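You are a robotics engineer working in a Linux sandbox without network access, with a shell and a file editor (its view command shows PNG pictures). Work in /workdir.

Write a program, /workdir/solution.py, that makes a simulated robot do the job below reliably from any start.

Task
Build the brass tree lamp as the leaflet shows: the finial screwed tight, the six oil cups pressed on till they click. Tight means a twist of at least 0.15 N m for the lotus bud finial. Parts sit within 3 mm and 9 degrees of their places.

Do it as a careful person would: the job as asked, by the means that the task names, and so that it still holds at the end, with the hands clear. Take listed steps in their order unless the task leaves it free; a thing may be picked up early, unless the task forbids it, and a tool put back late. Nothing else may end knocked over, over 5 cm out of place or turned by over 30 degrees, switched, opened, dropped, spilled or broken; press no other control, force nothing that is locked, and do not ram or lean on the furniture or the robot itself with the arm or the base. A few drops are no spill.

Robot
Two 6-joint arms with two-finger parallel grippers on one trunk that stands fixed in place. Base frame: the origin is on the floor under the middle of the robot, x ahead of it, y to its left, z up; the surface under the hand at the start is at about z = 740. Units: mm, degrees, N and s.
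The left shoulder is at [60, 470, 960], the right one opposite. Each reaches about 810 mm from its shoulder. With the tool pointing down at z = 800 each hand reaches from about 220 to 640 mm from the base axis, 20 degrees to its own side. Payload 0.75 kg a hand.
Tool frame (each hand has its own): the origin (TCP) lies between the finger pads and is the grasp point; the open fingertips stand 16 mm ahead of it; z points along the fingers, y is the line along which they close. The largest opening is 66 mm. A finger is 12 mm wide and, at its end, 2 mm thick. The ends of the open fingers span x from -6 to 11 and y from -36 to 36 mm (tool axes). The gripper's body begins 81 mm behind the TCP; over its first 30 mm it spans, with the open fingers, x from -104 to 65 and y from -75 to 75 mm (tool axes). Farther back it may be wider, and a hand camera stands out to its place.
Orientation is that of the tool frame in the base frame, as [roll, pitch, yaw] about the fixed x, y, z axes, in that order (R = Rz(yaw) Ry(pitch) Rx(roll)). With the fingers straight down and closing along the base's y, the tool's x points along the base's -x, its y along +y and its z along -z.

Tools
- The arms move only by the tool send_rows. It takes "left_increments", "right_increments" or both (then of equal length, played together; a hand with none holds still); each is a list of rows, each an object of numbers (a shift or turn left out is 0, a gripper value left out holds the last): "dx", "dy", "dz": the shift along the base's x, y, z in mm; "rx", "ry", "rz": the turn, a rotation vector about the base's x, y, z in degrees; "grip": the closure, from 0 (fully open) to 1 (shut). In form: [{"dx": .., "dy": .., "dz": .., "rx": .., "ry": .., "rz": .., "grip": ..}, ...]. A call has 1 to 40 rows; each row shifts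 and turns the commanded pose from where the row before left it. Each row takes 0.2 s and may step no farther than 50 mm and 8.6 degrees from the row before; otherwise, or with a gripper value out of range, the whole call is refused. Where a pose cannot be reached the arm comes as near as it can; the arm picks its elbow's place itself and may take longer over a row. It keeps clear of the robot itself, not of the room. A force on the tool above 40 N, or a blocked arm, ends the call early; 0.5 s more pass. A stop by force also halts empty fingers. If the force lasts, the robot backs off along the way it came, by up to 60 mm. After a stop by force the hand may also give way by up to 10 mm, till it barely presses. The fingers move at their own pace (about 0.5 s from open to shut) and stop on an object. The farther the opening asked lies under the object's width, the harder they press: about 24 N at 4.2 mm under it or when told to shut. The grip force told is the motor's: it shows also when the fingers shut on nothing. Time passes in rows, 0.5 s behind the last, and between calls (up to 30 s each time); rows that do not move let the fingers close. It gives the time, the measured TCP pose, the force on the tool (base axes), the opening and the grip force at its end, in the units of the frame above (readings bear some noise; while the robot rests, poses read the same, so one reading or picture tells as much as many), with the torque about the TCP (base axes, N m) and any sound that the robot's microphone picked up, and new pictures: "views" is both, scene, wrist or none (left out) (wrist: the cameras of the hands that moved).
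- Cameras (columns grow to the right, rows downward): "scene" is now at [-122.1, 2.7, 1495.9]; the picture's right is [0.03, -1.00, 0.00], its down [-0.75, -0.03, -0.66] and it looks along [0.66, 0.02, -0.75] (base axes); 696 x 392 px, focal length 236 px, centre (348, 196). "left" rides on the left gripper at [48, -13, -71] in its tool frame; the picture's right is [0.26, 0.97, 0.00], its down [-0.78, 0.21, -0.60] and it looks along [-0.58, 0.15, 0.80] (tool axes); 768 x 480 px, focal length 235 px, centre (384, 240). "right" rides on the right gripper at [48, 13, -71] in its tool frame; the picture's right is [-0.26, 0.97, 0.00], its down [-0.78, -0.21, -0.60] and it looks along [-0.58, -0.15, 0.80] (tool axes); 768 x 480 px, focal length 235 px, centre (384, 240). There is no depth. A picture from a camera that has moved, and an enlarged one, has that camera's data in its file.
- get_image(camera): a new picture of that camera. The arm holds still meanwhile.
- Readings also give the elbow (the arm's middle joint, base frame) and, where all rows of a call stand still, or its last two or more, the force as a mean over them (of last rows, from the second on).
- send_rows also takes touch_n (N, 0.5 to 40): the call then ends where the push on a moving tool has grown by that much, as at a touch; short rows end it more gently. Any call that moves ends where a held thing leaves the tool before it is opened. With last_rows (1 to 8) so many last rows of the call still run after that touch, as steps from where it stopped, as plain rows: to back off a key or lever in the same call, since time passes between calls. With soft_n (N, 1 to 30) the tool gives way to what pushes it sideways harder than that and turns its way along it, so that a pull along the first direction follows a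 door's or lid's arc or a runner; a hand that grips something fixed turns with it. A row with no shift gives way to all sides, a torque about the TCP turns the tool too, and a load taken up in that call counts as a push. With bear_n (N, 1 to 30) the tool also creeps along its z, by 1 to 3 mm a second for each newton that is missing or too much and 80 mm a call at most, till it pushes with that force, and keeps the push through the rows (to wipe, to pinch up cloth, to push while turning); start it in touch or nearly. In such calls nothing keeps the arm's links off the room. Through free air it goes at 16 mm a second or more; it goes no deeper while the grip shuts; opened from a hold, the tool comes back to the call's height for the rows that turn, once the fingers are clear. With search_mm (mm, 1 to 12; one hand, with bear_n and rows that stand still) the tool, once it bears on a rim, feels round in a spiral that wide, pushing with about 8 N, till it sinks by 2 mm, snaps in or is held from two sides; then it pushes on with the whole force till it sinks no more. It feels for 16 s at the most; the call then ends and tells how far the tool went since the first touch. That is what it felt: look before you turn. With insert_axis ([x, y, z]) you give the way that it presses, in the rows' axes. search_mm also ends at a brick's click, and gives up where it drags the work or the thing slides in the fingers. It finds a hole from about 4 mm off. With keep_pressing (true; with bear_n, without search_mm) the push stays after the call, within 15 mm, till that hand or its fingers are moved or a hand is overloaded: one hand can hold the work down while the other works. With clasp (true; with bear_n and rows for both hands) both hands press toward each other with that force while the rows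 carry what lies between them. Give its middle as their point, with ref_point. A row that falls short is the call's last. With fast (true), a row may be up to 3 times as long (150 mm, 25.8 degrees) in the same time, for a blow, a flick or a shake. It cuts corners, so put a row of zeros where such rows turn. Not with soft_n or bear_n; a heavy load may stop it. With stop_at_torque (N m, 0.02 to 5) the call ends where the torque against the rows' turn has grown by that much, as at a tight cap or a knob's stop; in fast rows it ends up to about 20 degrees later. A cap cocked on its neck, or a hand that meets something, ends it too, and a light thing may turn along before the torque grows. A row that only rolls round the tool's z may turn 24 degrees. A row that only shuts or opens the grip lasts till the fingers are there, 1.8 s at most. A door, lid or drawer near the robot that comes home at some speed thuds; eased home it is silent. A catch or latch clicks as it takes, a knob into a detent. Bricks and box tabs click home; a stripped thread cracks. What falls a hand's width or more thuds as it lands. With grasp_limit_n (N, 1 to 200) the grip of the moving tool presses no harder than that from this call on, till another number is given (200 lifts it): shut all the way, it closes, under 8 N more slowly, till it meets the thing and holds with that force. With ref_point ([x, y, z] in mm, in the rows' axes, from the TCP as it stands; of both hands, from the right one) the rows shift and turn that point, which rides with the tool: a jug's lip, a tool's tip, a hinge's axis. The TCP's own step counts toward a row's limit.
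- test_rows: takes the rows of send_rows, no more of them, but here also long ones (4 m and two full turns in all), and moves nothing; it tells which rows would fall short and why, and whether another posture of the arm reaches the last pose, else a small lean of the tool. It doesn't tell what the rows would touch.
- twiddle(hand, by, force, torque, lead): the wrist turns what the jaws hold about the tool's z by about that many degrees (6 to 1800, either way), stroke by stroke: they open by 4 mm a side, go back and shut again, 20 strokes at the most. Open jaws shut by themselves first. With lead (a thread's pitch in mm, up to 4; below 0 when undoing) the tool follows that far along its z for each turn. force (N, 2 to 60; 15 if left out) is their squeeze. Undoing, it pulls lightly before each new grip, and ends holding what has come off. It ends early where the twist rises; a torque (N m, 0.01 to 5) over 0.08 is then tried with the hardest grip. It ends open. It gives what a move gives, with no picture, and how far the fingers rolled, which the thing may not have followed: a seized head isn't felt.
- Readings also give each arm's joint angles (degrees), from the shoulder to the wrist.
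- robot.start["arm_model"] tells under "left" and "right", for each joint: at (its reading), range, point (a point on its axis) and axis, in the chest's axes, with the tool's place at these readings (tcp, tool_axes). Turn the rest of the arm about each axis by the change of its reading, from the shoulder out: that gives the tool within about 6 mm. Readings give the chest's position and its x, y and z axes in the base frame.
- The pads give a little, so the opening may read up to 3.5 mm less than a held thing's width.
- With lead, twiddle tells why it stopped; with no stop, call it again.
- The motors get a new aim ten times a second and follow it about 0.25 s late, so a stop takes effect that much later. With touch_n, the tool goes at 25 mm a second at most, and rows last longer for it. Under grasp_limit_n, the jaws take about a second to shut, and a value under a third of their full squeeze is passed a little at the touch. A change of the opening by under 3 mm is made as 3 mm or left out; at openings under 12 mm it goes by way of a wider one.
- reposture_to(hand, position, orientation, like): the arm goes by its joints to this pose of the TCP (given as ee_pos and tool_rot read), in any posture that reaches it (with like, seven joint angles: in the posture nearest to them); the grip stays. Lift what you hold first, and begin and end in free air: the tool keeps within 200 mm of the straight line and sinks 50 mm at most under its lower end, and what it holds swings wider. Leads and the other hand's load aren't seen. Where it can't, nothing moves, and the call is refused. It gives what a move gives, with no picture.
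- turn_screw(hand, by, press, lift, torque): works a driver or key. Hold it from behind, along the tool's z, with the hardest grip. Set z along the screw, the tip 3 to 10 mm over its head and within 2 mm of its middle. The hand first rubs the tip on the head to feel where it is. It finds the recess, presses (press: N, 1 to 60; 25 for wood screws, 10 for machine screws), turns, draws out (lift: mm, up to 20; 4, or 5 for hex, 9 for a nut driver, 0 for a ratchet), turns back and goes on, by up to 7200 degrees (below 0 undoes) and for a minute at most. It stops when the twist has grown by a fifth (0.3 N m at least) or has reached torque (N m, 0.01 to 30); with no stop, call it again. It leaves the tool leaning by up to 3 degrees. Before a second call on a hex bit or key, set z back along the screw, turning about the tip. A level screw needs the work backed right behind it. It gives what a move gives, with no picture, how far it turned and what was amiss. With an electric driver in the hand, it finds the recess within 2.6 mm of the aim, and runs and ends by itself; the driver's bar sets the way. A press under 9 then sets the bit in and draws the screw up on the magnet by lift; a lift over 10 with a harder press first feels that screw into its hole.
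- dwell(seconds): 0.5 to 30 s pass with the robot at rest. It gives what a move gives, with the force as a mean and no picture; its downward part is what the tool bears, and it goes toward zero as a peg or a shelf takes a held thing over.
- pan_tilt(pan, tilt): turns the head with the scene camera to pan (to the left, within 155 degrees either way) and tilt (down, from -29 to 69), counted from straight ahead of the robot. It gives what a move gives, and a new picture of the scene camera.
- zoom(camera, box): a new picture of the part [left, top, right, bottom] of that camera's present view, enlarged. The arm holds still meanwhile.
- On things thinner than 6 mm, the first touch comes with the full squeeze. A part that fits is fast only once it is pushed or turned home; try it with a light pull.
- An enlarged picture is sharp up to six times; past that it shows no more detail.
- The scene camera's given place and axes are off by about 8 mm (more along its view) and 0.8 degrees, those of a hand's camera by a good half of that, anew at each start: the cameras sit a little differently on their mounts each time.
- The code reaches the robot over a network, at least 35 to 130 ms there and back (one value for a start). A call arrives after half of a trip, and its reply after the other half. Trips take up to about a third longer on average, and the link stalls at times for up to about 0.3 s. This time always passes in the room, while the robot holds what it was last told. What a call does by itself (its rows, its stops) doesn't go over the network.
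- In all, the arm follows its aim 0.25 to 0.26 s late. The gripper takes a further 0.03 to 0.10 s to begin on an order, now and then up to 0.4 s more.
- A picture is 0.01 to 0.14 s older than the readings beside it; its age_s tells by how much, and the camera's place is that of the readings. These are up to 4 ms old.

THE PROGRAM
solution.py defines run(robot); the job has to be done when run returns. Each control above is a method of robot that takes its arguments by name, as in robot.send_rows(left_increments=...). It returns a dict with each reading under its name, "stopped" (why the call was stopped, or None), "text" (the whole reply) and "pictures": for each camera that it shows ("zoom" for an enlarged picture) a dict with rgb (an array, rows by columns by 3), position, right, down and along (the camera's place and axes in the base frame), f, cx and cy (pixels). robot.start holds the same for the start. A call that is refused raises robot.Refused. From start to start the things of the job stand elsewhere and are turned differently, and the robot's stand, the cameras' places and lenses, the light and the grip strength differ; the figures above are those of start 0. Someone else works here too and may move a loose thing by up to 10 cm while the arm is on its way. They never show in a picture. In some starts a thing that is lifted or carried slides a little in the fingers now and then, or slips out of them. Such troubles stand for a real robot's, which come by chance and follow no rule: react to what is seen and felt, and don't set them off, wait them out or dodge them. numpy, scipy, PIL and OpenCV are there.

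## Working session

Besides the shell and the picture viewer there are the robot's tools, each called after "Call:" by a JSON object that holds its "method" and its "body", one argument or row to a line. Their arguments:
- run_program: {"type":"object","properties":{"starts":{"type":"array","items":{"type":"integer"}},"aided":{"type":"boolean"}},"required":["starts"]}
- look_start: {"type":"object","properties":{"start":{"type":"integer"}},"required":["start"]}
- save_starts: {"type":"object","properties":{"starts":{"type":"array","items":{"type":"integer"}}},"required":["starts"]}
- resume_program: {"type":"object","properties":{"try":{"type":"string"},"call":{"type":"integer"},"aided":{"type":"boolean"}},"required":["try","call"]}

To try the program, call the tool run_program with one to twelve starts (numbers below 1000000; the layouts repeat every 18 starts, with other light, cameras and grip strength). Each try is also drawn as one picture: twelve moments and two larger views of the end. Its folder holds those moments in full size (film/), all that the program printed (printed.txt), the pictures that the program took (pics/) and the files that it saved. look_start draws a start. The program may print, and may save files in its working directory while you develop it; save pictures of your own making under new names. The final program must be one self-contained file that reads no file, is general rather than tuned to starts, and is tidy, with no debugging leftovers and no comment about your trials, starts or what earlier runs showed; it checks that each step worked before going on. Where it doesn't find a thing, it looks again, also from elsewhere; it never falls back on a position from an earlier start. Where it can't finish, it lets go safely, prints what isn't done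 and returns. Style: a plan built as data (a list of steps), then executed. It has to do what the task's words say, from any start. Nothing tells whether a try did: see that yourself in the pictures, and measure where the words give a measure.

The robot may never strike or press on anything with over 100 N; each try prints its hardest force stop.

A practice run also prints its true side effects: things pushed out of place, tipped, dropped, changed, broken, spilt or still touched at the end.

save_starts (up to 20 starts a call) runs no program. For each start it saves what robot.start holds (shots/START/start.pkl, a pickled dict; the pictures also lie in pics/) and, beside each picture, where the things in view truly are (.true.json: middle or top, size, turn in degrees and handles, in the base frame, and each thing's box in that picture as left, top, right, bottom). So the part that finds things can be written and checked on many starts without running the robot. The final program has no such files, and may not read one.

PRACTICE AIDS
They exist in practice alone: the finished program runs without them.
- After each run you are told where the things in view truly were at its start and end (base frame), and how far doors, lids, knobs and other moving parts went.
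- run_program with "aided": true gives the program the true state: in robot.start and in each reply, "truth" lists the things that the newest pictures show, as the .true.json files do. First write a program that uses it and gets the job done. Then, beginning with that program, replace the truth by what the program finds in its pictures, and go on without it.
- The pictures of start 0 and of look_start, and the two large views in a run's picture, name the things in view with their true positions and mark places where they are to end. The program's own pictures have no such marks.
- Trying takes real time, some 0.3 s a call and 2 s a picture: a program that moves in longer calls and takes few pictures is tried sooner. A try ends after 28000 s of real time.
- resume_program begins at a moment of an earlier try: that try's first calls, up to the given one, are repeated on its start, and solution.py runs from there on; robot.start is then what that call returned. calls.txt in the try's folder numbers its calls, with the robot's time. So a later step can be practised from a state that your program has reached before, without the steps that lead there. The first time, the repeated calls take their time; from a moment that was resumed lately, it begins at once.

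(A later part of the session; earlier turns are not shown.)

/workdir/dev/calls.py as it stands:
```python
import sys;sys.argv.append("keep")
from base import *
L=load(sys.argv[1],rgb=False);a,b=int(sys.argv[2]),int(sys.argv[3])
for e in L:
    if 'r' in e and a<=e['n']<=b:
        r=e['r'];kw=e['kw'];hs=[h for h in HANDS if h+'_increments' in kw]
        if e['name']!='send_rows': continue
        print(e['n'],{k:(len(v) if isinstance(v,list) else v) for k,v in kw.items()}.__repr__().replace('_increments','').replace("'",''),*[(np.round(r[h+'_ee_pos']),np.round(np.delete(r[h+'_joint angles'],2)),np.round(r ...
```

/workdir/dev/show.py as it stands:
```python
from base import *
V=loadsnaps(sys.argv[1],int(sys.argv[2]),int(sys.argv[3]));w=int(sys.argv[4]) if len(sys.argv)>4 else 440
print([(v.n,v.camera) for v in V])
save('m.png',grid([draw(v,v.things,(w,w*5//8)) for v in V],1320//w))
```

```bash
cd /workdir; awk '/^STEP 9/,0' runs/037_start46/log.txt | cut -c1-200 | sed -n 70,130p | grep -v "File\|\^\^\|Traceb\|run_path\|^    [a-z~]"; ls runs/037_start46/v_3[6-9]* runs/037_start46/v_4*; cd dev; python3 show.py 037_start46 385 400 440
```

```text
   arms [62.8, 152.3] [144. 219.] [183. 290.] [-0.   0.4 -0.3 -0.   0.  -0.1 -0.1 -0.1 -0.6  0.   0.1 -0.1  0.8 -0.3  0.5 -0.6  0.2  0.2]
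   placed short arm 0.17 [445.] [-0.4 -0.6 -0.8  0.4 -0.2 -1.3]
   bare 3.68 score -0.2
2197 ('short arm', array([248., -36., 753.]), 0, np.float64(0.08), array([176.]))
921 ('short arm', array([ 247., -242.,  753.]), 0, np.float64(0.09), array([171.]))
560 ('short arm', array([327., 160., 750.]), 167, np.float64(0.35), array([166.]))
  choose short arm [327. 160. 750.] {}
Trouble (put the short arm on the rod at (0, 0, 160)): no short arm can be brought to its place
   lamp [475.94 -43.08 750.19] 62.0 3 0 [222.] [332.] [ 0.1 -0.1  0.1  0.  -0.  -0.   0.9  0.3  0.2 -0.4  0.   0.3]
rod [('left', np.float64(62.0), np.float64(12.2), np.float64(1.1)), ('right', np.float64(62.0), np.float64(3.4), np.float64(0.4)), ('scene', np.float64(62.0), np.float64(7.6), np.float64(-0.1))]
   lamp [475.91 -43.03 750.27] 62.0 3 3 [228.] [333.] [-0.   0.1  0.1 -0.   0.  -0.   1.   0.5  0.3 -0.5  0.1  0.4]
   arms [62.8, 152.2] [145. 212.] [181. 291.] [-0.   0.4 -0.4 -0.   0.  -0.  -0.1 -0.1 -0.6 -0.   0.  -0.1  0.8 -0.4  0.3 -0.6  0.2  0.3]
   placed short arm 0.17 [438.] [-0.5 -0.6 -1.   0.4 -0.3 -1.3]
   bare 3.73 score -0.21
  choose short arm [327. 160. 750.] {}
Trouble (put the short arm on the rod at (0, 0, 160)): no short arm can be brought to its place
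   lamp [476.06 -43.04 750.27] 62.0 3 0 [221.] [331.] [ 0.1 -0.  -0.   0.  -0.  -0.   0.7  0.2 -0.1 -0.4 -0.   0.5]
rod [('left', np.float64(62.0), np.float64(11.6), np.float64(0.8)), ('right', np.float64(62.0), np.float64(3.2), np.float64(0.4)), ('scene', np.float64(62.0), np.float64(7.4), np.float64(-0.2))]
   lamp [475.88 -43.08 750.27] 62.0 3 3 [228.] [330.] [-0.2 -0.   0.   0.  -0.  -0.   0.9  0.3  0.2 -0.5  0.1  0.5]
   arms [62.7, 152.3] [142. 217.] [179. 295.] [-0.2  0.6 -0.2 -0.1  0.  -0.  -0.  -0.1 -0.6 -0.   0.   0.1  0.8 -0.4  0.4 -0.5  0.2  0.3]
   placed short arm 0.17 [447.] [-0.4 -0.8 -0.2  0.8 -0.4 -1.6]
   bare 3.37 score -0.17
  choose short arm [327. 160. 750.] {}
Trouble (put the short arm on the rod at (0, 0, 160)): no short arm can be brought to its place
   lamp [475.99 -43.02 750.11] 62.0 3 0 [221.] [332.] [ 0.1  0.1 -0.2  0.  -0.  -0.   0.7  0.3  0.  -0.6  0.1  0.4]
rod [('left', np.float64(62.0), np.float64(11.4), np.float64(0.9)), ('right', np.float64(62.0), np.float64(3.7), np.float64(0.3)), ('scene', np.float64(62.0), np.float64(7.6), np.float64(-0.2))]
   lamp [475.97 -43.01 750.1 ] 62.0 3 3 [229.] [332.] [-0.   0.  -0.   0.  -0.  -0.   0.9  0.4  0.2 -0.6  0.2  0.4]
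   arms [62.8, 152.3] [141. 225.] [180. 290.] [-0.2  0.5 -0.2 -0.   0.   0.  -0.1 -0.  -0.5 -0.   0.  -0.   0.6 -0.3  0.4 -0.5  0.2  0.3]
   placed short arm 0.17 [447.] [-0.4 -0.8 -0.1  0.8 -0.4 -1.7]
   bare 3.51 score -0.18
  choose short arm [327. 160. 750.] {}
Trouble (put the short arm on the rod at (0, 0, 160)): no short arm can be brought to its place
runs/037_start46/v_360_left.pkl
runs/037_start46/v_360_right.pkl
runs/037_start46/v_360_scene.pkl
runs/037_start46/v_364_left.pkl
runs/037_start46/v_364_right.pkl
runs/037_start46/v_364_scene.pkl
runs/037_start46/v_391_right.pkl
runs/037_start46/v_393_right.pkl
runs/037_start46/v_39_left.pkl
runs/037_start46/v_39_right.pkl
runs/037_start46/v_39_scene.pkl
runs/037_start46/v_404_left.pkl
runs/037_start46/v_404_right.pkl
runs/037_start46/v_404_scene.pkl
runs/037_start46/v_419_left.pkl
runs/037_start46/v_419_right.pkl
runs/037_start46/v_419_scene.pkl
runs/037_start46/v_424_left.pkl
runs/037_start46/v_424_right.pkl
runs/037_start46/v_424_scene.pkl
runs/037_start46/v_433_left.pkl
runs/037_start46/v_433_right.pkl
runs/037_start46/v_433_scene.pkl
runs/037_start46/v_43_left.pkl
runs/037_start46/v_43_right.pkl
runs/037_start46/v_43_scene.pkl
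runs/037_start46/v_442_left.pkl
runs/037_start46/v_442_right.pkl
runs/037_start46/v_442_scene.pkl
runs/037_start46/v_451_left.pkl
runs/037_start46/v_451_right.pkl
runs/037_start46/v_451_scene.pkl
runs/037_start46/v_460_left.pkl
runs/037_start46/v_460_right.pkl
runs/037_start46/v_460_scene.pkl
[(391, 'right'), (393, 'right')]
```

View /workdir/runs/037_start46/film.png

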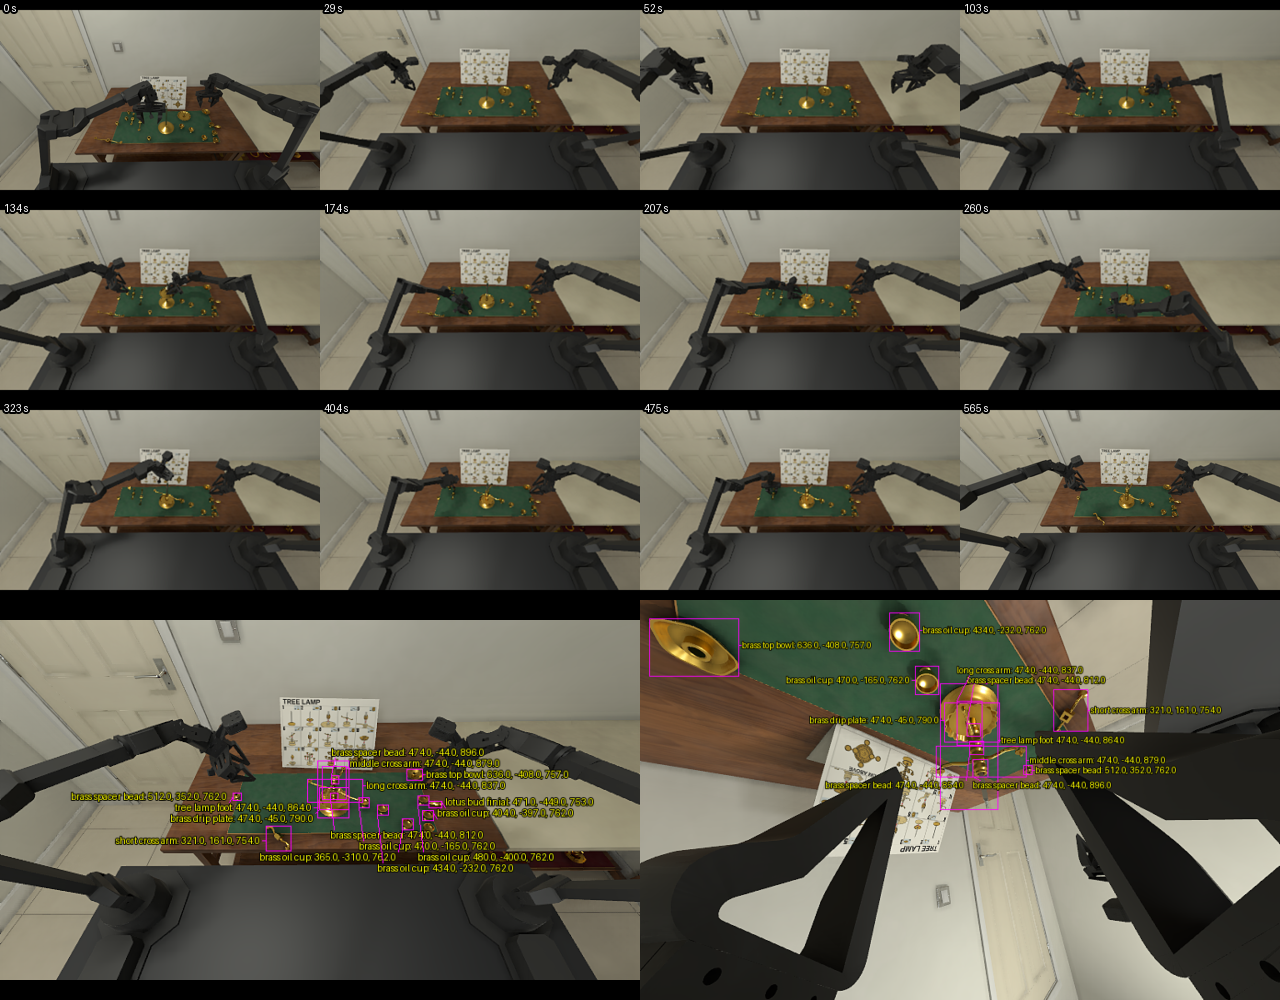

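```bash
cd /workdir/dev; python3 show.py 037_start46 404 424 440; python3 calls.py 037_start46 394 412 | cut -c1-200
```

```text
[(404, 'scene'), (404, 'left'), (404, 'right'), (419, 'scene'), (419, 'right'), (419, 'left'), (424, 'right'), (424, 'scene'), (424, 'left')]
394 {right: 4} (array([372., 136., 775.]), array([63., 58., 59., -3., 22., 11.]), array([-3., -4.,  2.]), 41.5)  
395 {right: 3} (array([371., 134., 772.]), array([63., 58., 60., -2., 22., 10.]), array([-0.,  1.,  0.]), 41.5)  
396 {right: 3} (array([372., 137., 767.]), array([63., 60., 58., -2., 22., 10.]), array([-3., -6.,  2.]), 41.5)  
397 {right: 2} (array([372., 137., 767.]), array([63., 60., 58., -2., 23.,  9.]), array([-4., -5.,  2.]), 23.3)  
398 {right: 4} (array([371., 137., 780.]), array([63., 58., 58., -1., 24.,  9.]), array([ 3.,  4., -4.]), 23.3)  
399 {right: 6} (array([364., 122., 828.]), array([63., 49., 66., -2., 25., 10.]), array([ 0., -2.,  0.]), 0.0)  stopped in row 6 (right hand): the held thing left the tool; the comma
400 {right: 25} (array([ 348., -272., 1062.]), array([ 21., -20., 118.,  30.,  56., -47.]), array([3., 3., 1.]), 0.0)  
401 {right: 2} (array([ 346., -273., 1062.]), array([ 21., -21., 119.,  29.,  56., -47.]), array([ 2.,  2., -0.]), 65.7)  
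411 {right: 3} (array([ 341., -278., 1043.]), array([ 21., -21., 122.,  28.,  54., -48.]), array([ 1., -0.,  2.]), 65.7)  
412 {left: 19} (array([323., 180., 811.]), array([ 35.,  18., 128.,  62.,  28.,  20.]), array([1., 0., 2.]), 66.0)  
```

View /workdir/m.png

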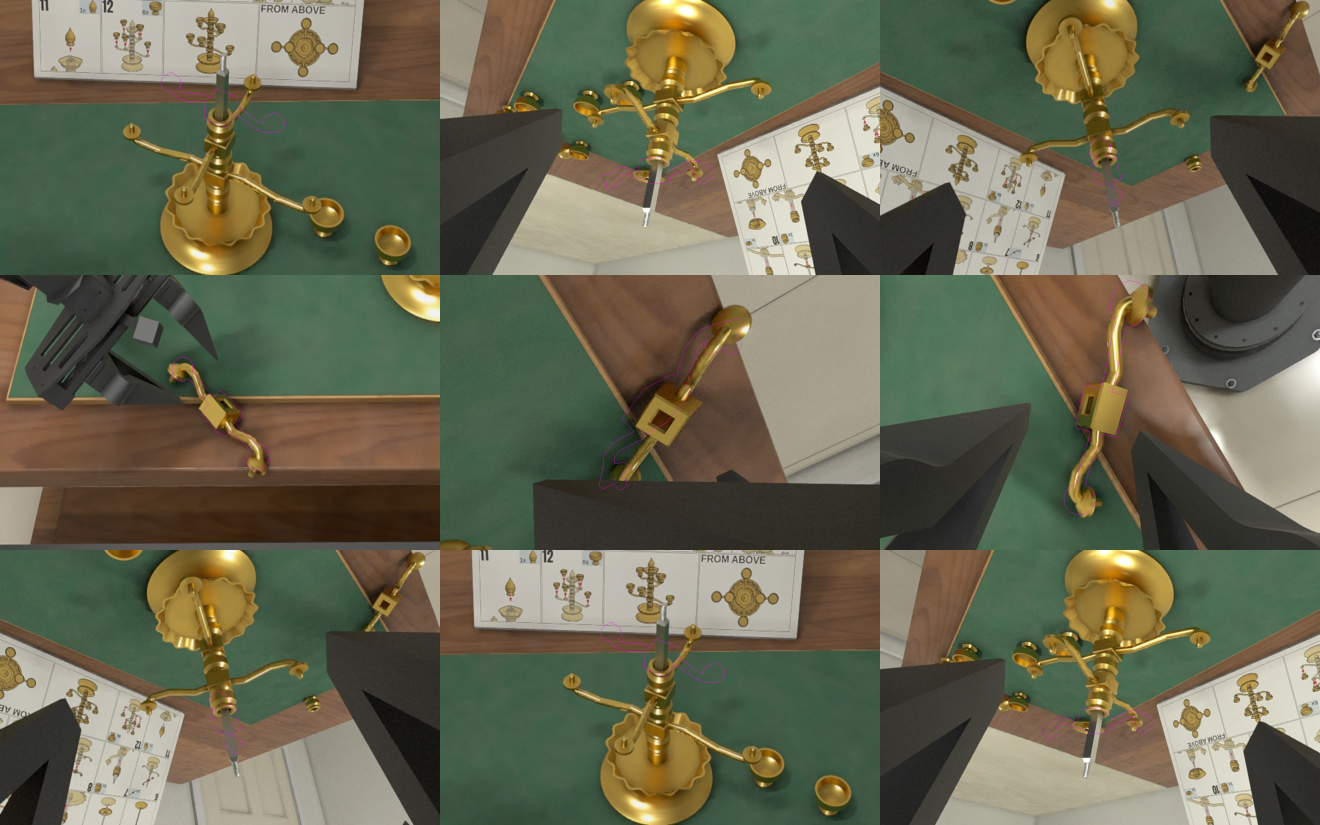

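```bash
cd /workdir; awk '/^STEP 11/,0' runs/037_start31/log.txt | cut -c1-200 | grep -v "\^\^\|Traceb\|run_path\|^    [a-z~]" | head -40; python3 dev/calls.py 037_start31 478 510 | cut -c1-150
```

```text
STEP 11 put the top bowl on the rod at (0, 0, 202) call 429 cpu 89
  choose top bowl [ 550. -303.  758.] {'r-35': (np.float64(1.3), np.float64(4.5), 0)}
     slide [ 0.5 -0.2 -0.4] [-0.  -0.2  0.2] {'rest': 2} 
   closely top bowl ['left', 'right', 'scene'] [ 550.  -299.7  757.7] [-0.2  3.5 -0. ] 1.7 0.85 [260.] 4773
     slide [-0.1  0.2  1.4] [ 0.1 -0.2  0.1] {'rest': 2} 
   closely top bowl ['left', 'right'] [ 550.6 -299.9  757.6] [ 0.6 -0.2 -0.1] 1.7 0.85 [113.] 2601
     slide [ 0.5 -0.2  0.9] [ 0.  -0.1  0.2] {'rest': 2} 
     slide [0.  0.  0.5] [-0.   0.1 -0.3] {'rest': 2} 
   gripped 22.5 [-0.91  0.01 -0.52]
     slide [ 0.  -0.9 -4.3] [-0.3  0.5  0.1] {'rest': 0} 
     slide [ 0.1 -0.9 -4.7] [-0.3  0.2 -0.1] {} 
     slide [-1.2  0.7  0.4] [0.1 0.2 0. ] {'rest': 2} 
   find top bowl 0.61 [204.] [-1.4 -1.7  0.1  1.2 -1.3  0.1]
   lamp [459.88  82.95 749.86] 88.0 3 0 [ 58. 116.] [ 95. 180.] [-0.8 -0.2 -0.   0.  -0.  -0.  -0.1 -0.3 -0.2  0.4 -0.4  0.1 -0.2  0.5  0.1 -0.  -0.5  0.6]
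   load top bowl 0.6 [0.8 0.8 0.7 0.  0.  0.  0.4 0.5 0.5 0.8 0.9 0.5]
Trouble (put the top bowl on the rod at (0, 0, 202)): a pose is out of reach
  File "solution.py", line 625, in settle
  File "solution.py", line 618, in slide
  File "solution.py", line 607, in line
While clearing up: a pose is out of reach
While clearing up: a pose is out of reach
While clearing up: a pose is out of reach
   lamp [460.9   83.68 750.39] 88.0 3 0 [134.] [179.] [ 1.   0.7  0.5  0.  -0.  -0.   0.2  0.7  0.   0.  -0.5  0.8]
   lamp [460.93  83.9  750.79] 88.0 3 0 [137.] [179.] [ 0.   0.2  0.4  0.  -0.  -0.   0.1  0.6  0.   0.  -0.2  1.1]
   arms [90.2, 178.9, 89.4] [112. 123. 134.] [150. 197. 190.] [-0.   0.6 -0.3  0.   0.  -0.2 -0.   0.6 -0.   0.  -0.1 -0.   0.1 -0.1 -0.5 -0.1  0.   0.3 -0.2 -0.7 -0.2 -0.4  0.6  1.5]
   placed top bowl 0.19 [282.] [-0.2 -0.3 -0.1 -0.1 -0.  10.3]
   bare 1.0 score 0.09
420 ('cup', array([ 446., -341.,  754.]), 0, np.float64(0.63), array([81.]))
Trouble (put the top bowl on the rod at (0, 0, 202)): a pose is out of reach
  File "solution.py", line 1930, in fetch
  File "solution.py", line 1635, in look_for
  File "solution.py", line 1530, in posture
     slide [-0.3  0.   0. ] [-0. -0. -0.] {'touching': True} 
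  File "solution.py", line 2485, in carry_out
  File "solution.py", line 2014, in thread
  File "solution.py", line 1930, in fetch
  File "solution.py", line 1635, in look_for
  File "solution.py", line 1530, in posture

During handling of the above exception, another exception occurred:
481 {left: 13} (array([ 275.,  487., 1080.]), array([ -3., -26., 112.,  -1.,  96.,  -3.]), array([ 1., -0.,  1.]), 66.0)  
482 {right: 16} (array([ 524., -289., 1018.]), array([ 26.,  38.,  41., -12., 109., -41.]), array([-6., -3., -2.]), 21.8)  
490 {right: 16} (array([ 292., -481., 1081.]), array([ -0., -26., 111.,  -3.,  92.,  -6.]), array([ 3., -0.,  1.]), 21.8)  
491 {left: 8} (array([ 378.,  407., 1020.]), array([ 14.,   4.,  94.,  -5.,  97., -14.]), array([-2.,  0., -2.]), 66.0)  
499 {left: 7} (array([ 276.,  485., 1082.]), array([ -3., -26., 111.,  -2.,  96.,  -2.]), array([3., 1., 1.]), 66.0)  
500 {right: 9} (array([ 390., -396., 1019.]), array([ 17.,   4.,  94.,  -7.,  93., -18.]), array([-3., -1., -2.]), 21.8)  
508 {right: 9} (array([ 292., -485., 1080.]), array([ -1., -25., 111.,  -3.,  92.,  -7.]), array([2., 1., 1.]), 21.8)  
509 {right: 2} (array([ 291., -485., 1080.]), array([ -1., -25., 111.,  -3.,  92.,  -7.]), array([ 4., -0.,  1.]), 21.8)  
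510 {left: 15} (array([ 383.,  349., 1038.]), array([  3., -11., 113.,  33.,  70., -80.]), array([-0.,  1.,  2.]), 66.0)  
```

```bash
cd /workdir; ./tr 037_start53 13 14 170 | grep -v "^ slide\|^rod" | head -90
```

```text
STEP 13 screw the finial tight at (0, 0, 218) call 687 cpu 105
 tighten [((4.997682372876326), 'left', 8, (3.688716152741545)), ((2.511937208911145), 'right', 14, (2.378546422246856))] 6.0
 steady left [-34.99 55.68 74.53 -88.16 32.23 112.98] [-0.3 2.03 -1.38]
 note ((6.0), 10, 8.8, 0.16, ([-1.7, 3.2, 6.2]), None, None)
 note ((5.7), 10, 9.1, 0.08, ([-2.5, 3.2, 5.2]), None, None)
 note ((5.5), 10, 8.6, 0.11, ([-1.7, 3.2, 6.7]), None, None)
 note ((5.2), 10, 7.6, 0.12, ([-1.4, 2.8, 7.4]), None, None)
 note ((5.0), 10, 8.3, 0.11, ([-0.7, 2.7, 4.2]), None, None)
 note ((4.7), 10, 8.6, 0.13, ([-0.2, 2.4, 5.1]), None, None)
 note ((4.5), 10, 8.4, 0.14, ([-0.8, 2.4, 3.6]), None, None)
 note ((4.2), 10, 8.9, 0.14, ([-0.1, 1.7, 4.1]), None, None)
 note ((4.0), 10, 8.2, 0.0, ([-0.5, 2.2, 4.3]), None, None)
 note ((3.7), 10, 8.4, 0.11, ([1. , 1.7, 4.8]), None, None)
 note ((3.5), 10, 7.5, 0.09, ([-0.2, 1.7, 2.6]), None, None)
 note ((3.2), 10, 7.9, 0.1, ([1.1, 1.3, 2.5]), None, None)
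 note ((3.0), 10, 10.2, 0.09, ([0.4, 0.8, 3.7]), None, None)
 note ((2.7), 10, 7.9, 0.08, ([1.2, 0.2, 4.7]), None, None)
 note ((2.5), 10, 7.3, 0.11, ([1.5, 0. , 3.1]), None, None)
 note ((2.2), 10, 7.7, 0.08, ([0.6, 0.2, 0.7]), None, None)
 note ((2.0), 10, 8.3, 0.1, ([ 0.4, -0.2, 1.5]), None, None)
 note ((1.7), 10, 8.7, 0.06, ([ 1.6, -0.4, 1.7]), None, None)
 note ((1.5), 10, 8.1, 0.1, ([ 1.6, -0.6, 2.2]), None, None)
 note ((1.2), 10, 9.0, 0.1, ([ 0.5, -0.7, 1.6]), None, None)
 note ((1.0), 10, 7.8, -0.03, ([ 1.8, -0.9, 2. ]), None, None)
 note ((0.7), 10, 9.2, 0.13, ([ 1.3, -0.9, 0.7]), None, None)
 note ((0.5), 10, 8.0, 0.07, ([ 1.5, -0.8, 2.3]), None, None)
 note ((0.2), 10, 9.0, 0.08, ([ 1.9, -0.9, 2.8]), None, None)
 note (0, None, 0.1, 0.1, ([ 0.1, 0.1, -0.3]), None, None)
 note (0, None, 0.0, 0.1, ([-0.1, 0.8, -0.4]), None, None)
 note (0, 200, 32.9, 0.21, ([ 3.3, -2. , 1.9]), None, None)
 note (0, 200, 33.3, 0.23, ([ 7.9, -7. , 0.9]), None, None)
 note (0, 200, 11.6, 0.13, ([ 16. , -16.7, 13.8]), None, None)
Trouble (screw the finial tight at (0, 0, 218)): the finial is not properly in the fingers
 lamp [530.18 -58.51 748.37] 109.5 3 0 [165.] [311.] [ -7.1 -16.1 -0.4 -0. -0. 0. -1.4 0.2 -0.4 -0.8 1.1 0.1]
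 lamp [530.03 -61.02 748.25] 109.5 3 0 [187.] [288.] [-0.1 -2.5 -0.1 -0. -0. -0. -0.5 0.3 -0.1 -0.1 -0.5 0.8]
 arms [107.1, -163.1, 111.0] [ 6. 16. 15.] [202. 288. 226.] [-0.2 -0.1 0.1 0. 0. -1.2 -0.6 -0.2 -0.5 -0. 0.1 -0.9 -0.7 -0.1 0.1 -0. 0. -0.8 -1.3 -0.3 0.1 -0.1 -0.6 1.2]
 placed finial 0.75 [312.] [-0.1 -0.1 -0.9 0. -0.1 0.6]
 tighten [((4.2255455404791045), 'left', 11, (2.4810394077500937)), ((2.95648478876154), 'right', 14, (3.802238262582639))] -0.9365858311666386
 steady left [-57.56 55.18 70.2 65.43 26.09 -86.16] [-0.05 -0.03 1.95]
 note (0, None, 0.1, 0.07, ([-1.5, -0.3, -0.3]), None, None)
 note (0, None, 0.0, 0.1, ([-0. , -1.4, -0.9]), None, None)
 note (0, 200, 33.1, 0.25, ([-2.7, 3.1, 0.5]), None, None)
 note (0, 200, 32.0, 0.16, ([-3.8, 3.3, 1.4]), None, None)
 note (0, 200, 33.2, 0.33, ([0.8, 0.5, 0.4]), None, None)
 note (0, 200, 33.1, 0.3, ([ 2.4, -0.4, 0.4]), None, None)
 twists 0.08 [0.16 0.08 0.24 0.21]
 lamp [532.64 -65.09 748.5 ] 37.5 3 0 [219.] [304.] [ 2.6 -4.1 0.2 0. -0. -0. -0.5 0.5 -0.1 0.1 0.2 0.6]
 lamp [532.77 -65.43 748.58] 37.5 3 0 [233.] [305.] [ 0.1 -0.3 0.1 0. -0. -0. -0.4 0.3 0. 0.1 -0.2 0.7]
 arms [37.0, 125.8, 40.2] [194. 173. 214.] [283. 232. 283.] [-0.2 0.2 -0.1 -0.2 0.4 1.9 -0.3 0.4 -0.2 -0. 0. 1. -0.1 -0.2 -0.2 0.1 -0.1 1.2 -0.6 -0.1 -0.1 -0. 0.4 1.3]
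 placed finial 0.75 [314.] [-0.1 -0. -0.7 0.1 0. -0.1]
```

```bash
cd /workdir; python3 dev/calls.py 037_start31 444 470 | cut -c1-150; cat src/a_core.py | sed -n 20,160p
```

```text
445 {right: 4} (array([ 555., -275.,  778.]), array([ 34.,  51.,  72., -41.,  65., -70.]), array([-4., -1.,  1.]), 35.0)  
446 {right: 3} (array([ 555., -276.,  771.]), array([ 34.,  52.,  72., -41.,  64., -70.]), array([-3., -2.,  2.]), 35.0)  
447 {right: 2} (array([ 556., -277.,  771.]), array([ 34.,  52.,  72., -41.,  64., -70.]), array([-3., -2.,  2.]), 22.5)  
448 {right: 4} (array([ 555., -277.,  786.]), array([ 34.,  50.,  72., -41.,  66., -71.]), array([ 4.,  2., -3.]), 21.8)  
449 {right: 6} (array([ 549., -264.,  829.]), array([ 36.,  46.,  71., -40.,  71., -73.]), array([ 0., -0., -3.]), 21.8)  
450 {right: 26} (array([ 449.,   90., 1022.]), array([  58.,   51.,   25.,  -11.,   67., -170.]), array([-3., -6., -4.]), 21.8)  
451 {right: 3} (array([ 449.,   93., 1015.]), array([  58.,   53.,   22.,  -10.,   68., -171.]), array([-4., -6., -3.]), 21.8)  
464 {left: 15} (array([ 272.,  488., 1082.]), array([ -4., -27., 112.,  -1.,  96.,  -3.]), array([ 0., -1., -2.]), 66.0)  
465 {right: 40} (array([ 415., -401., 1107.]), array([ 13.,  -7.,  90.,  -4.,  86., -46.]), array([4., 2., 0.]), 21.8)  
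466 {right: 13} (array([ 293., -484., 1080.]), array([ -1., -26., 111.,  -3.,  91.,  -6.]), array([4., 0., 0.]), 21.8)  


# ---------------------------------------------------------------- poses
# A pose is a 4 x 4 matrix; lengths are in mm and angles in degrees.

def pose(position=(0, 0, 0), rotation=np.eye(3)):
    result = np.eye(4)
    result[:3, :3], result[:3, 3] = rotation, position
    return result


def inverse(frame):
    return pose(-frame[:3, :3].T @ frame[:3, 3], frame[:3, :3].T)


def apply(frame, points):
    return np.asarray(points, float) @ frame[:3, :3].T + frame[:3, 3]


def shifted(frame, by):
    return pose(frame[:3, 3] + by, frame[:3, :3])


def turned(frame, rotation_vector, about):
    rotation = turn(rotation_vector)
    return pose(about + rotation @ (frame[:3, 3] - about), rotation @ frame[:3, :3])


def spun(frame, by):
    """A pose, turned about its own z."""
    return frame @ pose(rotation=turn(Z * by))


def turn(rotation_vector):
    return cv2.Rodrigues(np.radians(np.asarray(rotation_vector, float)))[0]


def turn_between(start, end):
    """The rotation vector, in base axes, that takes one pose's axes to the other's."""
    return Rotation.from_matrix(end[:3, :3] @ start[:3, :3].T).as_rotvec(degrees=True)


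def length(vector):
    return float(np.linalg.norm(vector))


def unit(vectors):
    return vectors / np.maximum(np.linalg.norm(vectors, axis=-1, keepdims=True), 1e-12)


def angle(first, second):
    return float(np.degrees(np.arccos(np.clip(unit(first) @ unit(second), -1, 1))))


def bearing(vector):
    return float(np.degrees(np.arctan2(vector[1], vector[0])))


def heading(azimuth):
    return turn(Z * azimuth)[:, 0]


def wrap(degrees, period=360):
    return (degrees + period / 2) % period - period / 2


def between(start, end, count):
    """Poses on the straight way from start (left out) to end."""
    shift, rotation = end[:3, 3] - start[:3, 3], turn_between(start, end)
    return [pose(start[:3, 3] + shift * part, turn(rotation * part) @ start[:3, :3])
            for part in np.arange(1, count + 1) / count]


def tool_axes(azimuth, lean):
    """Fingers that lean from straight down toward the azimuth, with the hand camera beneath."""
    return turn(Z * azimuth) @ turn(-Y * lean) @ np.diag([-1.0, 1.0, -1.0])


# ---------------------------------------------------------------- kinematics

UPPER_ARM, FOREARM, HAND = np.array([60.0, 0.0, 300.0]), 300.0, 199.75
WRIST_TO_TOOL = np.array([[0, 0, 1.0], [0, 1, 0], [-1, 0, 0]])


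class Chain:
    """Kinematics of one arm; every joint counts about the +z, +y or +x of its link."""

    def __init__(self, hand, start):
        model = start["arm_model"][hand]
        self.shoulder = np.round(np.add(start["chest position"], model["point"][1]))
        self.signs = np.array([-1, 1, 1, -1, 1, -1.0]) if hand == "left" else np.ones(6)
        self.low, self.high = np.sort(np.delete(model["range"], 2, 0) * self.signs[:, None]).T

    def links(self, q):
        """Elbow point, wrist point and tool pose."""
        base = turn(Z * q[0])
        elbow = self.shoulder + base @ turn(Y * q[1]) @ UPPER_ARM
        forearm = base @ turn(Y * (q[1] + q[2] - 90))
        wrist = elbow + forearm[:, 0] * FOREARM
        flange = forearm @ turn(X * q[3]) @ turn(Y * q[4]) @ turn(X * q[5])
        return elbow, wrist, pose(wrist + flange[:, 0] * HAND, flange @ WRIST_TO_TOOL)

    def forward(self, q):
        return self.links(q)[2]

    def solutions(self, tool):
        """The two elbow-up postures for a tool pose, or none when it is out of reach."""
        flange = tool[:3, :3] @ WRIST_TO_TOOL.T
        wrist = tool[:3, 3] - flange[:, 0] * HAND - self.shoulder
        out, span, upper = np.hypot(*wrist[:2]), length(wrist), length(UPPER_ARM)
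        cosine = (upper ** 2 + span ** 2 - FOREARM ** 2) / (2 * upper * span)
        if abs(cosine) > 1:
            return []
        rise = np.arctan2(wrist[2], out) + np.arccos(cosine)
        droop = -np.degrees(np.arctan2(wrist[2] - upper * np.sin(rise), out - upper * np.cos(rise)))
        shoulder = 90 - np.degrees(rise + np.arctan2(UPPER_ARM[0], UPPER_ARM[2]))
        arm = [bearing(wrist), shoulder, droop + 90 - shoulder]
        rest = (turn(Z * arm[0]) @ turn(Y * droop)).T @ flange
        roll, twist = bearing([-rest[2, 0], rest[1, 0]]), bearing([rest[0, 2], rest[0, 1]])
        bend = angle(rest[:, 0], X)
        return [np.array(arm + [roll, bend, twist]),
                np.array(arm + [wrap(roll + 180), -bend, wrap(twist + 180)])]

    def nearest(self, tool, q):
        return min(self.solutions(tool), key=lambda other: np.abs(other - q).sum(), default=None)

    def refined(self, q, tool):
        """Joint readings, with their rounding evened out by the reading of the tool's pose."""
        def miss(joints):
            here = self.forward(joints)
            return np.concatenate([(tool - here)[:3, 3] / 0.1, turn_between(here, tool) / 0.05])

        slopes = np.column_stack([miss(q) - miss(q + 0.01 * one) for one in np.eye(6)]) / 0.01
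        return q + np.linalg.solve(slopes.T @ slopes + np.eye(6) / 0.05 ** 2, slopes.T @ miss(q))

    def spare(self, q):
        """By how much joint angles keep off the limits, the stretched elbow and the wrist's dead point."""
        return min((q - self.low).min() - 8, (self.high - q).min() - 8, q[4] - 17, 108 - q[4], q[2] - 16)

    def posture(self, tool, slack):
        return next((q for q in self.solutions(tool)[:1] if self.spare(q) > -slack), None)
```

```bash
cd /workdir; ./tr 037_start33 22 24 150 | grep -v "^ slide\|^rod\|^ lamp\|^ arms" | cut -c1-200 | head -80
```

```text
STEP 22 set a cup on its peg at (103.5, 0, 92) call 1047 cpu 141
 choose cup [ 376. -335. 764.] {'r60': ((1.6), (2.9), 0), 'r70': ((2.9), (2.7), 0)}
 closely cup ['right'] [ 377. -333.3 762.5] [ 0.8 1.9 -1.2] 0.1 0.8 [121.] 981
 closely cup ['right'] [ 377.3 -334.5 761.7] [ 0.3 -1.2 -0.8] 0.1 0.81 [118.] 724
 gripped 35.9 [ 0.03 -0.12 -0.36]
Trouble (set a cup on its peg at (103.5, 0, 92)): stopped in row 5 (right hand): the held thing left the tool; the commanded pose is now the measured 
 placed cup 0.21 [289.] [ 0.1 0.2 -0. -0.1 0.1 -0.1]
1699 ('cup', ([235., -27., 754.]), 0, (0.15), ([95.]))
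590 ('cup', ([ 370., -335., 763.]), 0, (0.64), ([84.]))
395 ('cup', ([ 369., -334., 763.]), 0, (0.66), ([86.]))
 choose cup [ 369. -334. 763.] {'r60': ((1.6), (2.9), 0), 'r70': ((5.3), (2.7), 0)}
 closely cup ['left', 'right'] [ 368.3 -333.7 761.9] [-0.7 0.7 -0.8] 0.1 0.84 [183.] 1329
 closely cup ['right'] [ 368.4 -334. 761.6] [ 0. -0.4 -0.2] 0.1 0.82 [119.] 722
 gripped 35.4 [ 0.24 -0.45 -0.58]
 find cup 0.79 [120.] [-0.6 0.1 -0. -0.4 1.2 -0. ]
 sight ['left', 'right'] [ 67. 107.] [111. 120.] [ 1.5 0.9 0.1 0. 0. 0. 0.2 0.1 -0.1 -0.1 0.5 -0. ] [0.7 0.4 0.4 0. 0. 0. 0.6 0.4 0.4 0.5 1.1 0.5]
 find cup 0.77 [83.] [ 0.1 -0.1 0.3 -0.1 0.1 -0. ]
 sight ['right'] [35. 76.] [56. 83.] [ 2.2 -0. -0.1 0. -0. -0. 0.1 -0. 0. -0.1 0.1 -0. ] [1.2 0.4 0.5 0. 0. 0. 1. 0.4 0.5 0.6 1.5 0.5]
 note (6, ([-0.1, 0.5, 10.4]))
 note (2, ([ 1.3, 2.1, 10.6]))
 note (-1, ([ 1.6, 2.3, 10.6]))
 note (-4, ([2.1, 2.2, 9.9]))
Trouble (set a cup on its peg at (103.5, 0, 92)): the cup does not go on its peg
 placed cup 0.2 [282.] [ 0.1 0.2 0.1 -0.1 0.1 -0.1]
 choose cup [ 370. -185. 763.] {'r60': ((1.5), (3.0), 0), 'r70': ((7.0), (2.8), 0)}
 closely cup ['left', 'right'] [ 369.7 -185.2 762. ] [-0.5 -0.1 -0.6] 0.0 0.84 [198.] 1833
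 closely cup ['right'] [ 369.6 -185. 762.8] [-0.2 0.2 0.8] 0.1 0.83 [108.] 723
 gripped 35.4 [ 0.32 -0.54 0.33]
 find cup 0.75 [121.] [-0.4 0.2 -0.2 -0.2 0.8 0. ]
 sight ['left', 'right'] [ 68. 106.] [112. 122.] [ 1.4 0.5 -0.2 -0. 0. 0. 0.1 0.2 -0.1 -0.1 0.4 -0. ] [0.7 0.4 0.4 0. 0. 0. 0.6 0.4 0.4 0.6 1.1 0.5]
 find cup 0.75 [120.] [-0.2 0. 0.1 -0. 0.1 0. ]
 sight ['left', 'right'] [ 54. 102.] [ 94. 121.] [ 1.7 0.4 -0.2 0. -0. 0. -0. 0. 0.1 0. -0.1 0. ] [0.9 0.4 0.5 0. 0. 0. 0.6 0.4 0.4 0.6 1.2 0.5]
 note (6, ([ 1.1, 1.6, 10.5]))
 note (2, ([ 1.6, 2.3, 10.5]))
 note (-1, ([2.4, 2.9, 9.7]))
 note (-4, ([2.3, 2.7, 9.8]))
Trouble (set a cup on its peg at (103.5, 0, 92)): the cup does not go on its peg
 placed cup 0.21 [281.] [ 0.1 0.1 -0.1 -0.1 0.1 -0.1]
 choose cup [ 370. -186. 763.] {'r60': ((1.5), (2.9), 0), 'r70': ((7.0), (2.7), 0)}
 closely cup ['left', 'right'] [ 368.7 -186.2 762. ] [-0.9 -0.2 -0.6] 0.0 0.83 [198.] 1813
 closely cup ['right'] [ 368.6 -185.9 762.4] [-0.1 0.3 0.4] 0.1 0.81 [107.] 733
 gripped 35.9 [-0.06 -1.89 -0.48]
 find cup 0.82 [122.] [-0.5 0.4 0.2 -0.3 1. -0. ]
 sight ['left', 'right'] [ 67. 108.] [113. 121.] [ 1.8 0.8 -0.4 0. 0. 0. 0.1 0.2 0. -0.2 0.5 -0. ] [0.7 0.4 0.4 0. 0. 0. 0.6 0.4 0.4 0.5 1.1 0.5]
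 find cup 0.78 [84.] [ 0.4 -0. -0. 0. -0.2 0. ]
 sight ['right'] [43. 77.] [60. 84.] [ 1.9 0.4 -0.3 0. -0. 0. 0.1 -0. 0. -0. 0.1 -0. ] [1.1 0.4 0.5 0. 0. 0. 1. 0.4 0.5 0.6 1.5 0.5]
 note (6, ([ 0.8, 1.9, 10.5]))
 note (2, ([ 1.2, 2. , 10.3]))
 note (-1, ([1.9, 2.5, 9.7]))
 note (-4, ([3.4, 3.1, 9. ]))
Trouble (set a cup on its peg at (103.5, 0, 92)): the cup does not go on its peg
 placed cup 0.21 [283.] [ 0.1 0.2 -0.3 -0.1 0.1 -0.1]
 choose cup [ 370. -185. 763.] {'r60': ((1.5), (2.9), 0), 'r70': ((7.0), (2.7), 0)}
 closely cup ['left', 'right'] [ 367.4 -184. 762. ] [-2.2 1.4 -0.6] 0.0 0.83 [197.] 1839
 closely cup ['right'] [ 367.5 -183.7 762.6] [0. 0.3 0.5] 0.1 0.82 [110.] 732
 gripped 35.6 [1.04 0.76 0.87]
 find cup 0.75 [124.] [-0.3 0.3 -0.4 -0.3 1.1 0. ]
 sight ['left', 'right'] [ 73. 108.] [119. 125.] [ 1.6 0.3 -0.2 0. 0. 0. 0.2 0.2 -0.1 -0.2 0.6 0. ] [0.7 0.4 0.4 0. 0. 0. 0.6 0.4 0.4 0.6 1.1 0.5]
 find cup 0.79 [124.] [-0.2 0.2 0. 0.1 -0.2 0. ]
 sight ['left', 'right'] [ 58. 109.] [102. 124.] [ 0.3 0.5 0. 0. 0. 0. 0.2 0.1 -0. -0. 0.1 -0. ] [0.8 0.4 0.4 0. 0. 0. 0.6 0.4 0.4 0.6 1.1 0.5]
 note (6, ([-1.6, -0.2, 3.8]))
 note (2, ([-1.1, -0.2, 2.4]))
 placed cup 0.67 [217.] [-0.1 0.1 2. 0.2 0.3 -0.1]
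STEP 23 press the cup till it clicks at (103.5, 0, 92) call 1271 cpu 178
 press left 1.3372307369059855 80.0 [-20.82 58.7 61.34 -81.23 85.17 119.68]
 note (12, 0, ([ 0.8, 0.6, -0.5]), ([ 0.1, -0.8, 0.4]), [3.6, -1.9, 9.1], '', None)
 note (20, 0, ([ 0.3, 0.6, -0.5]), ([ 0.2, -0.6, 0.3]), [0.5, -0.5, 12.2], '', None)
 note (26, 0, ([ 0.6, 0.9, -1.5]), ([ 0.1, -0.5, 0.4]), [0.3, -0.8, 17.6], 'snap', None)
 placed cup 0.72 [257.] [-0.5 0.5 -0.4 0. -0.2 0.4]
```

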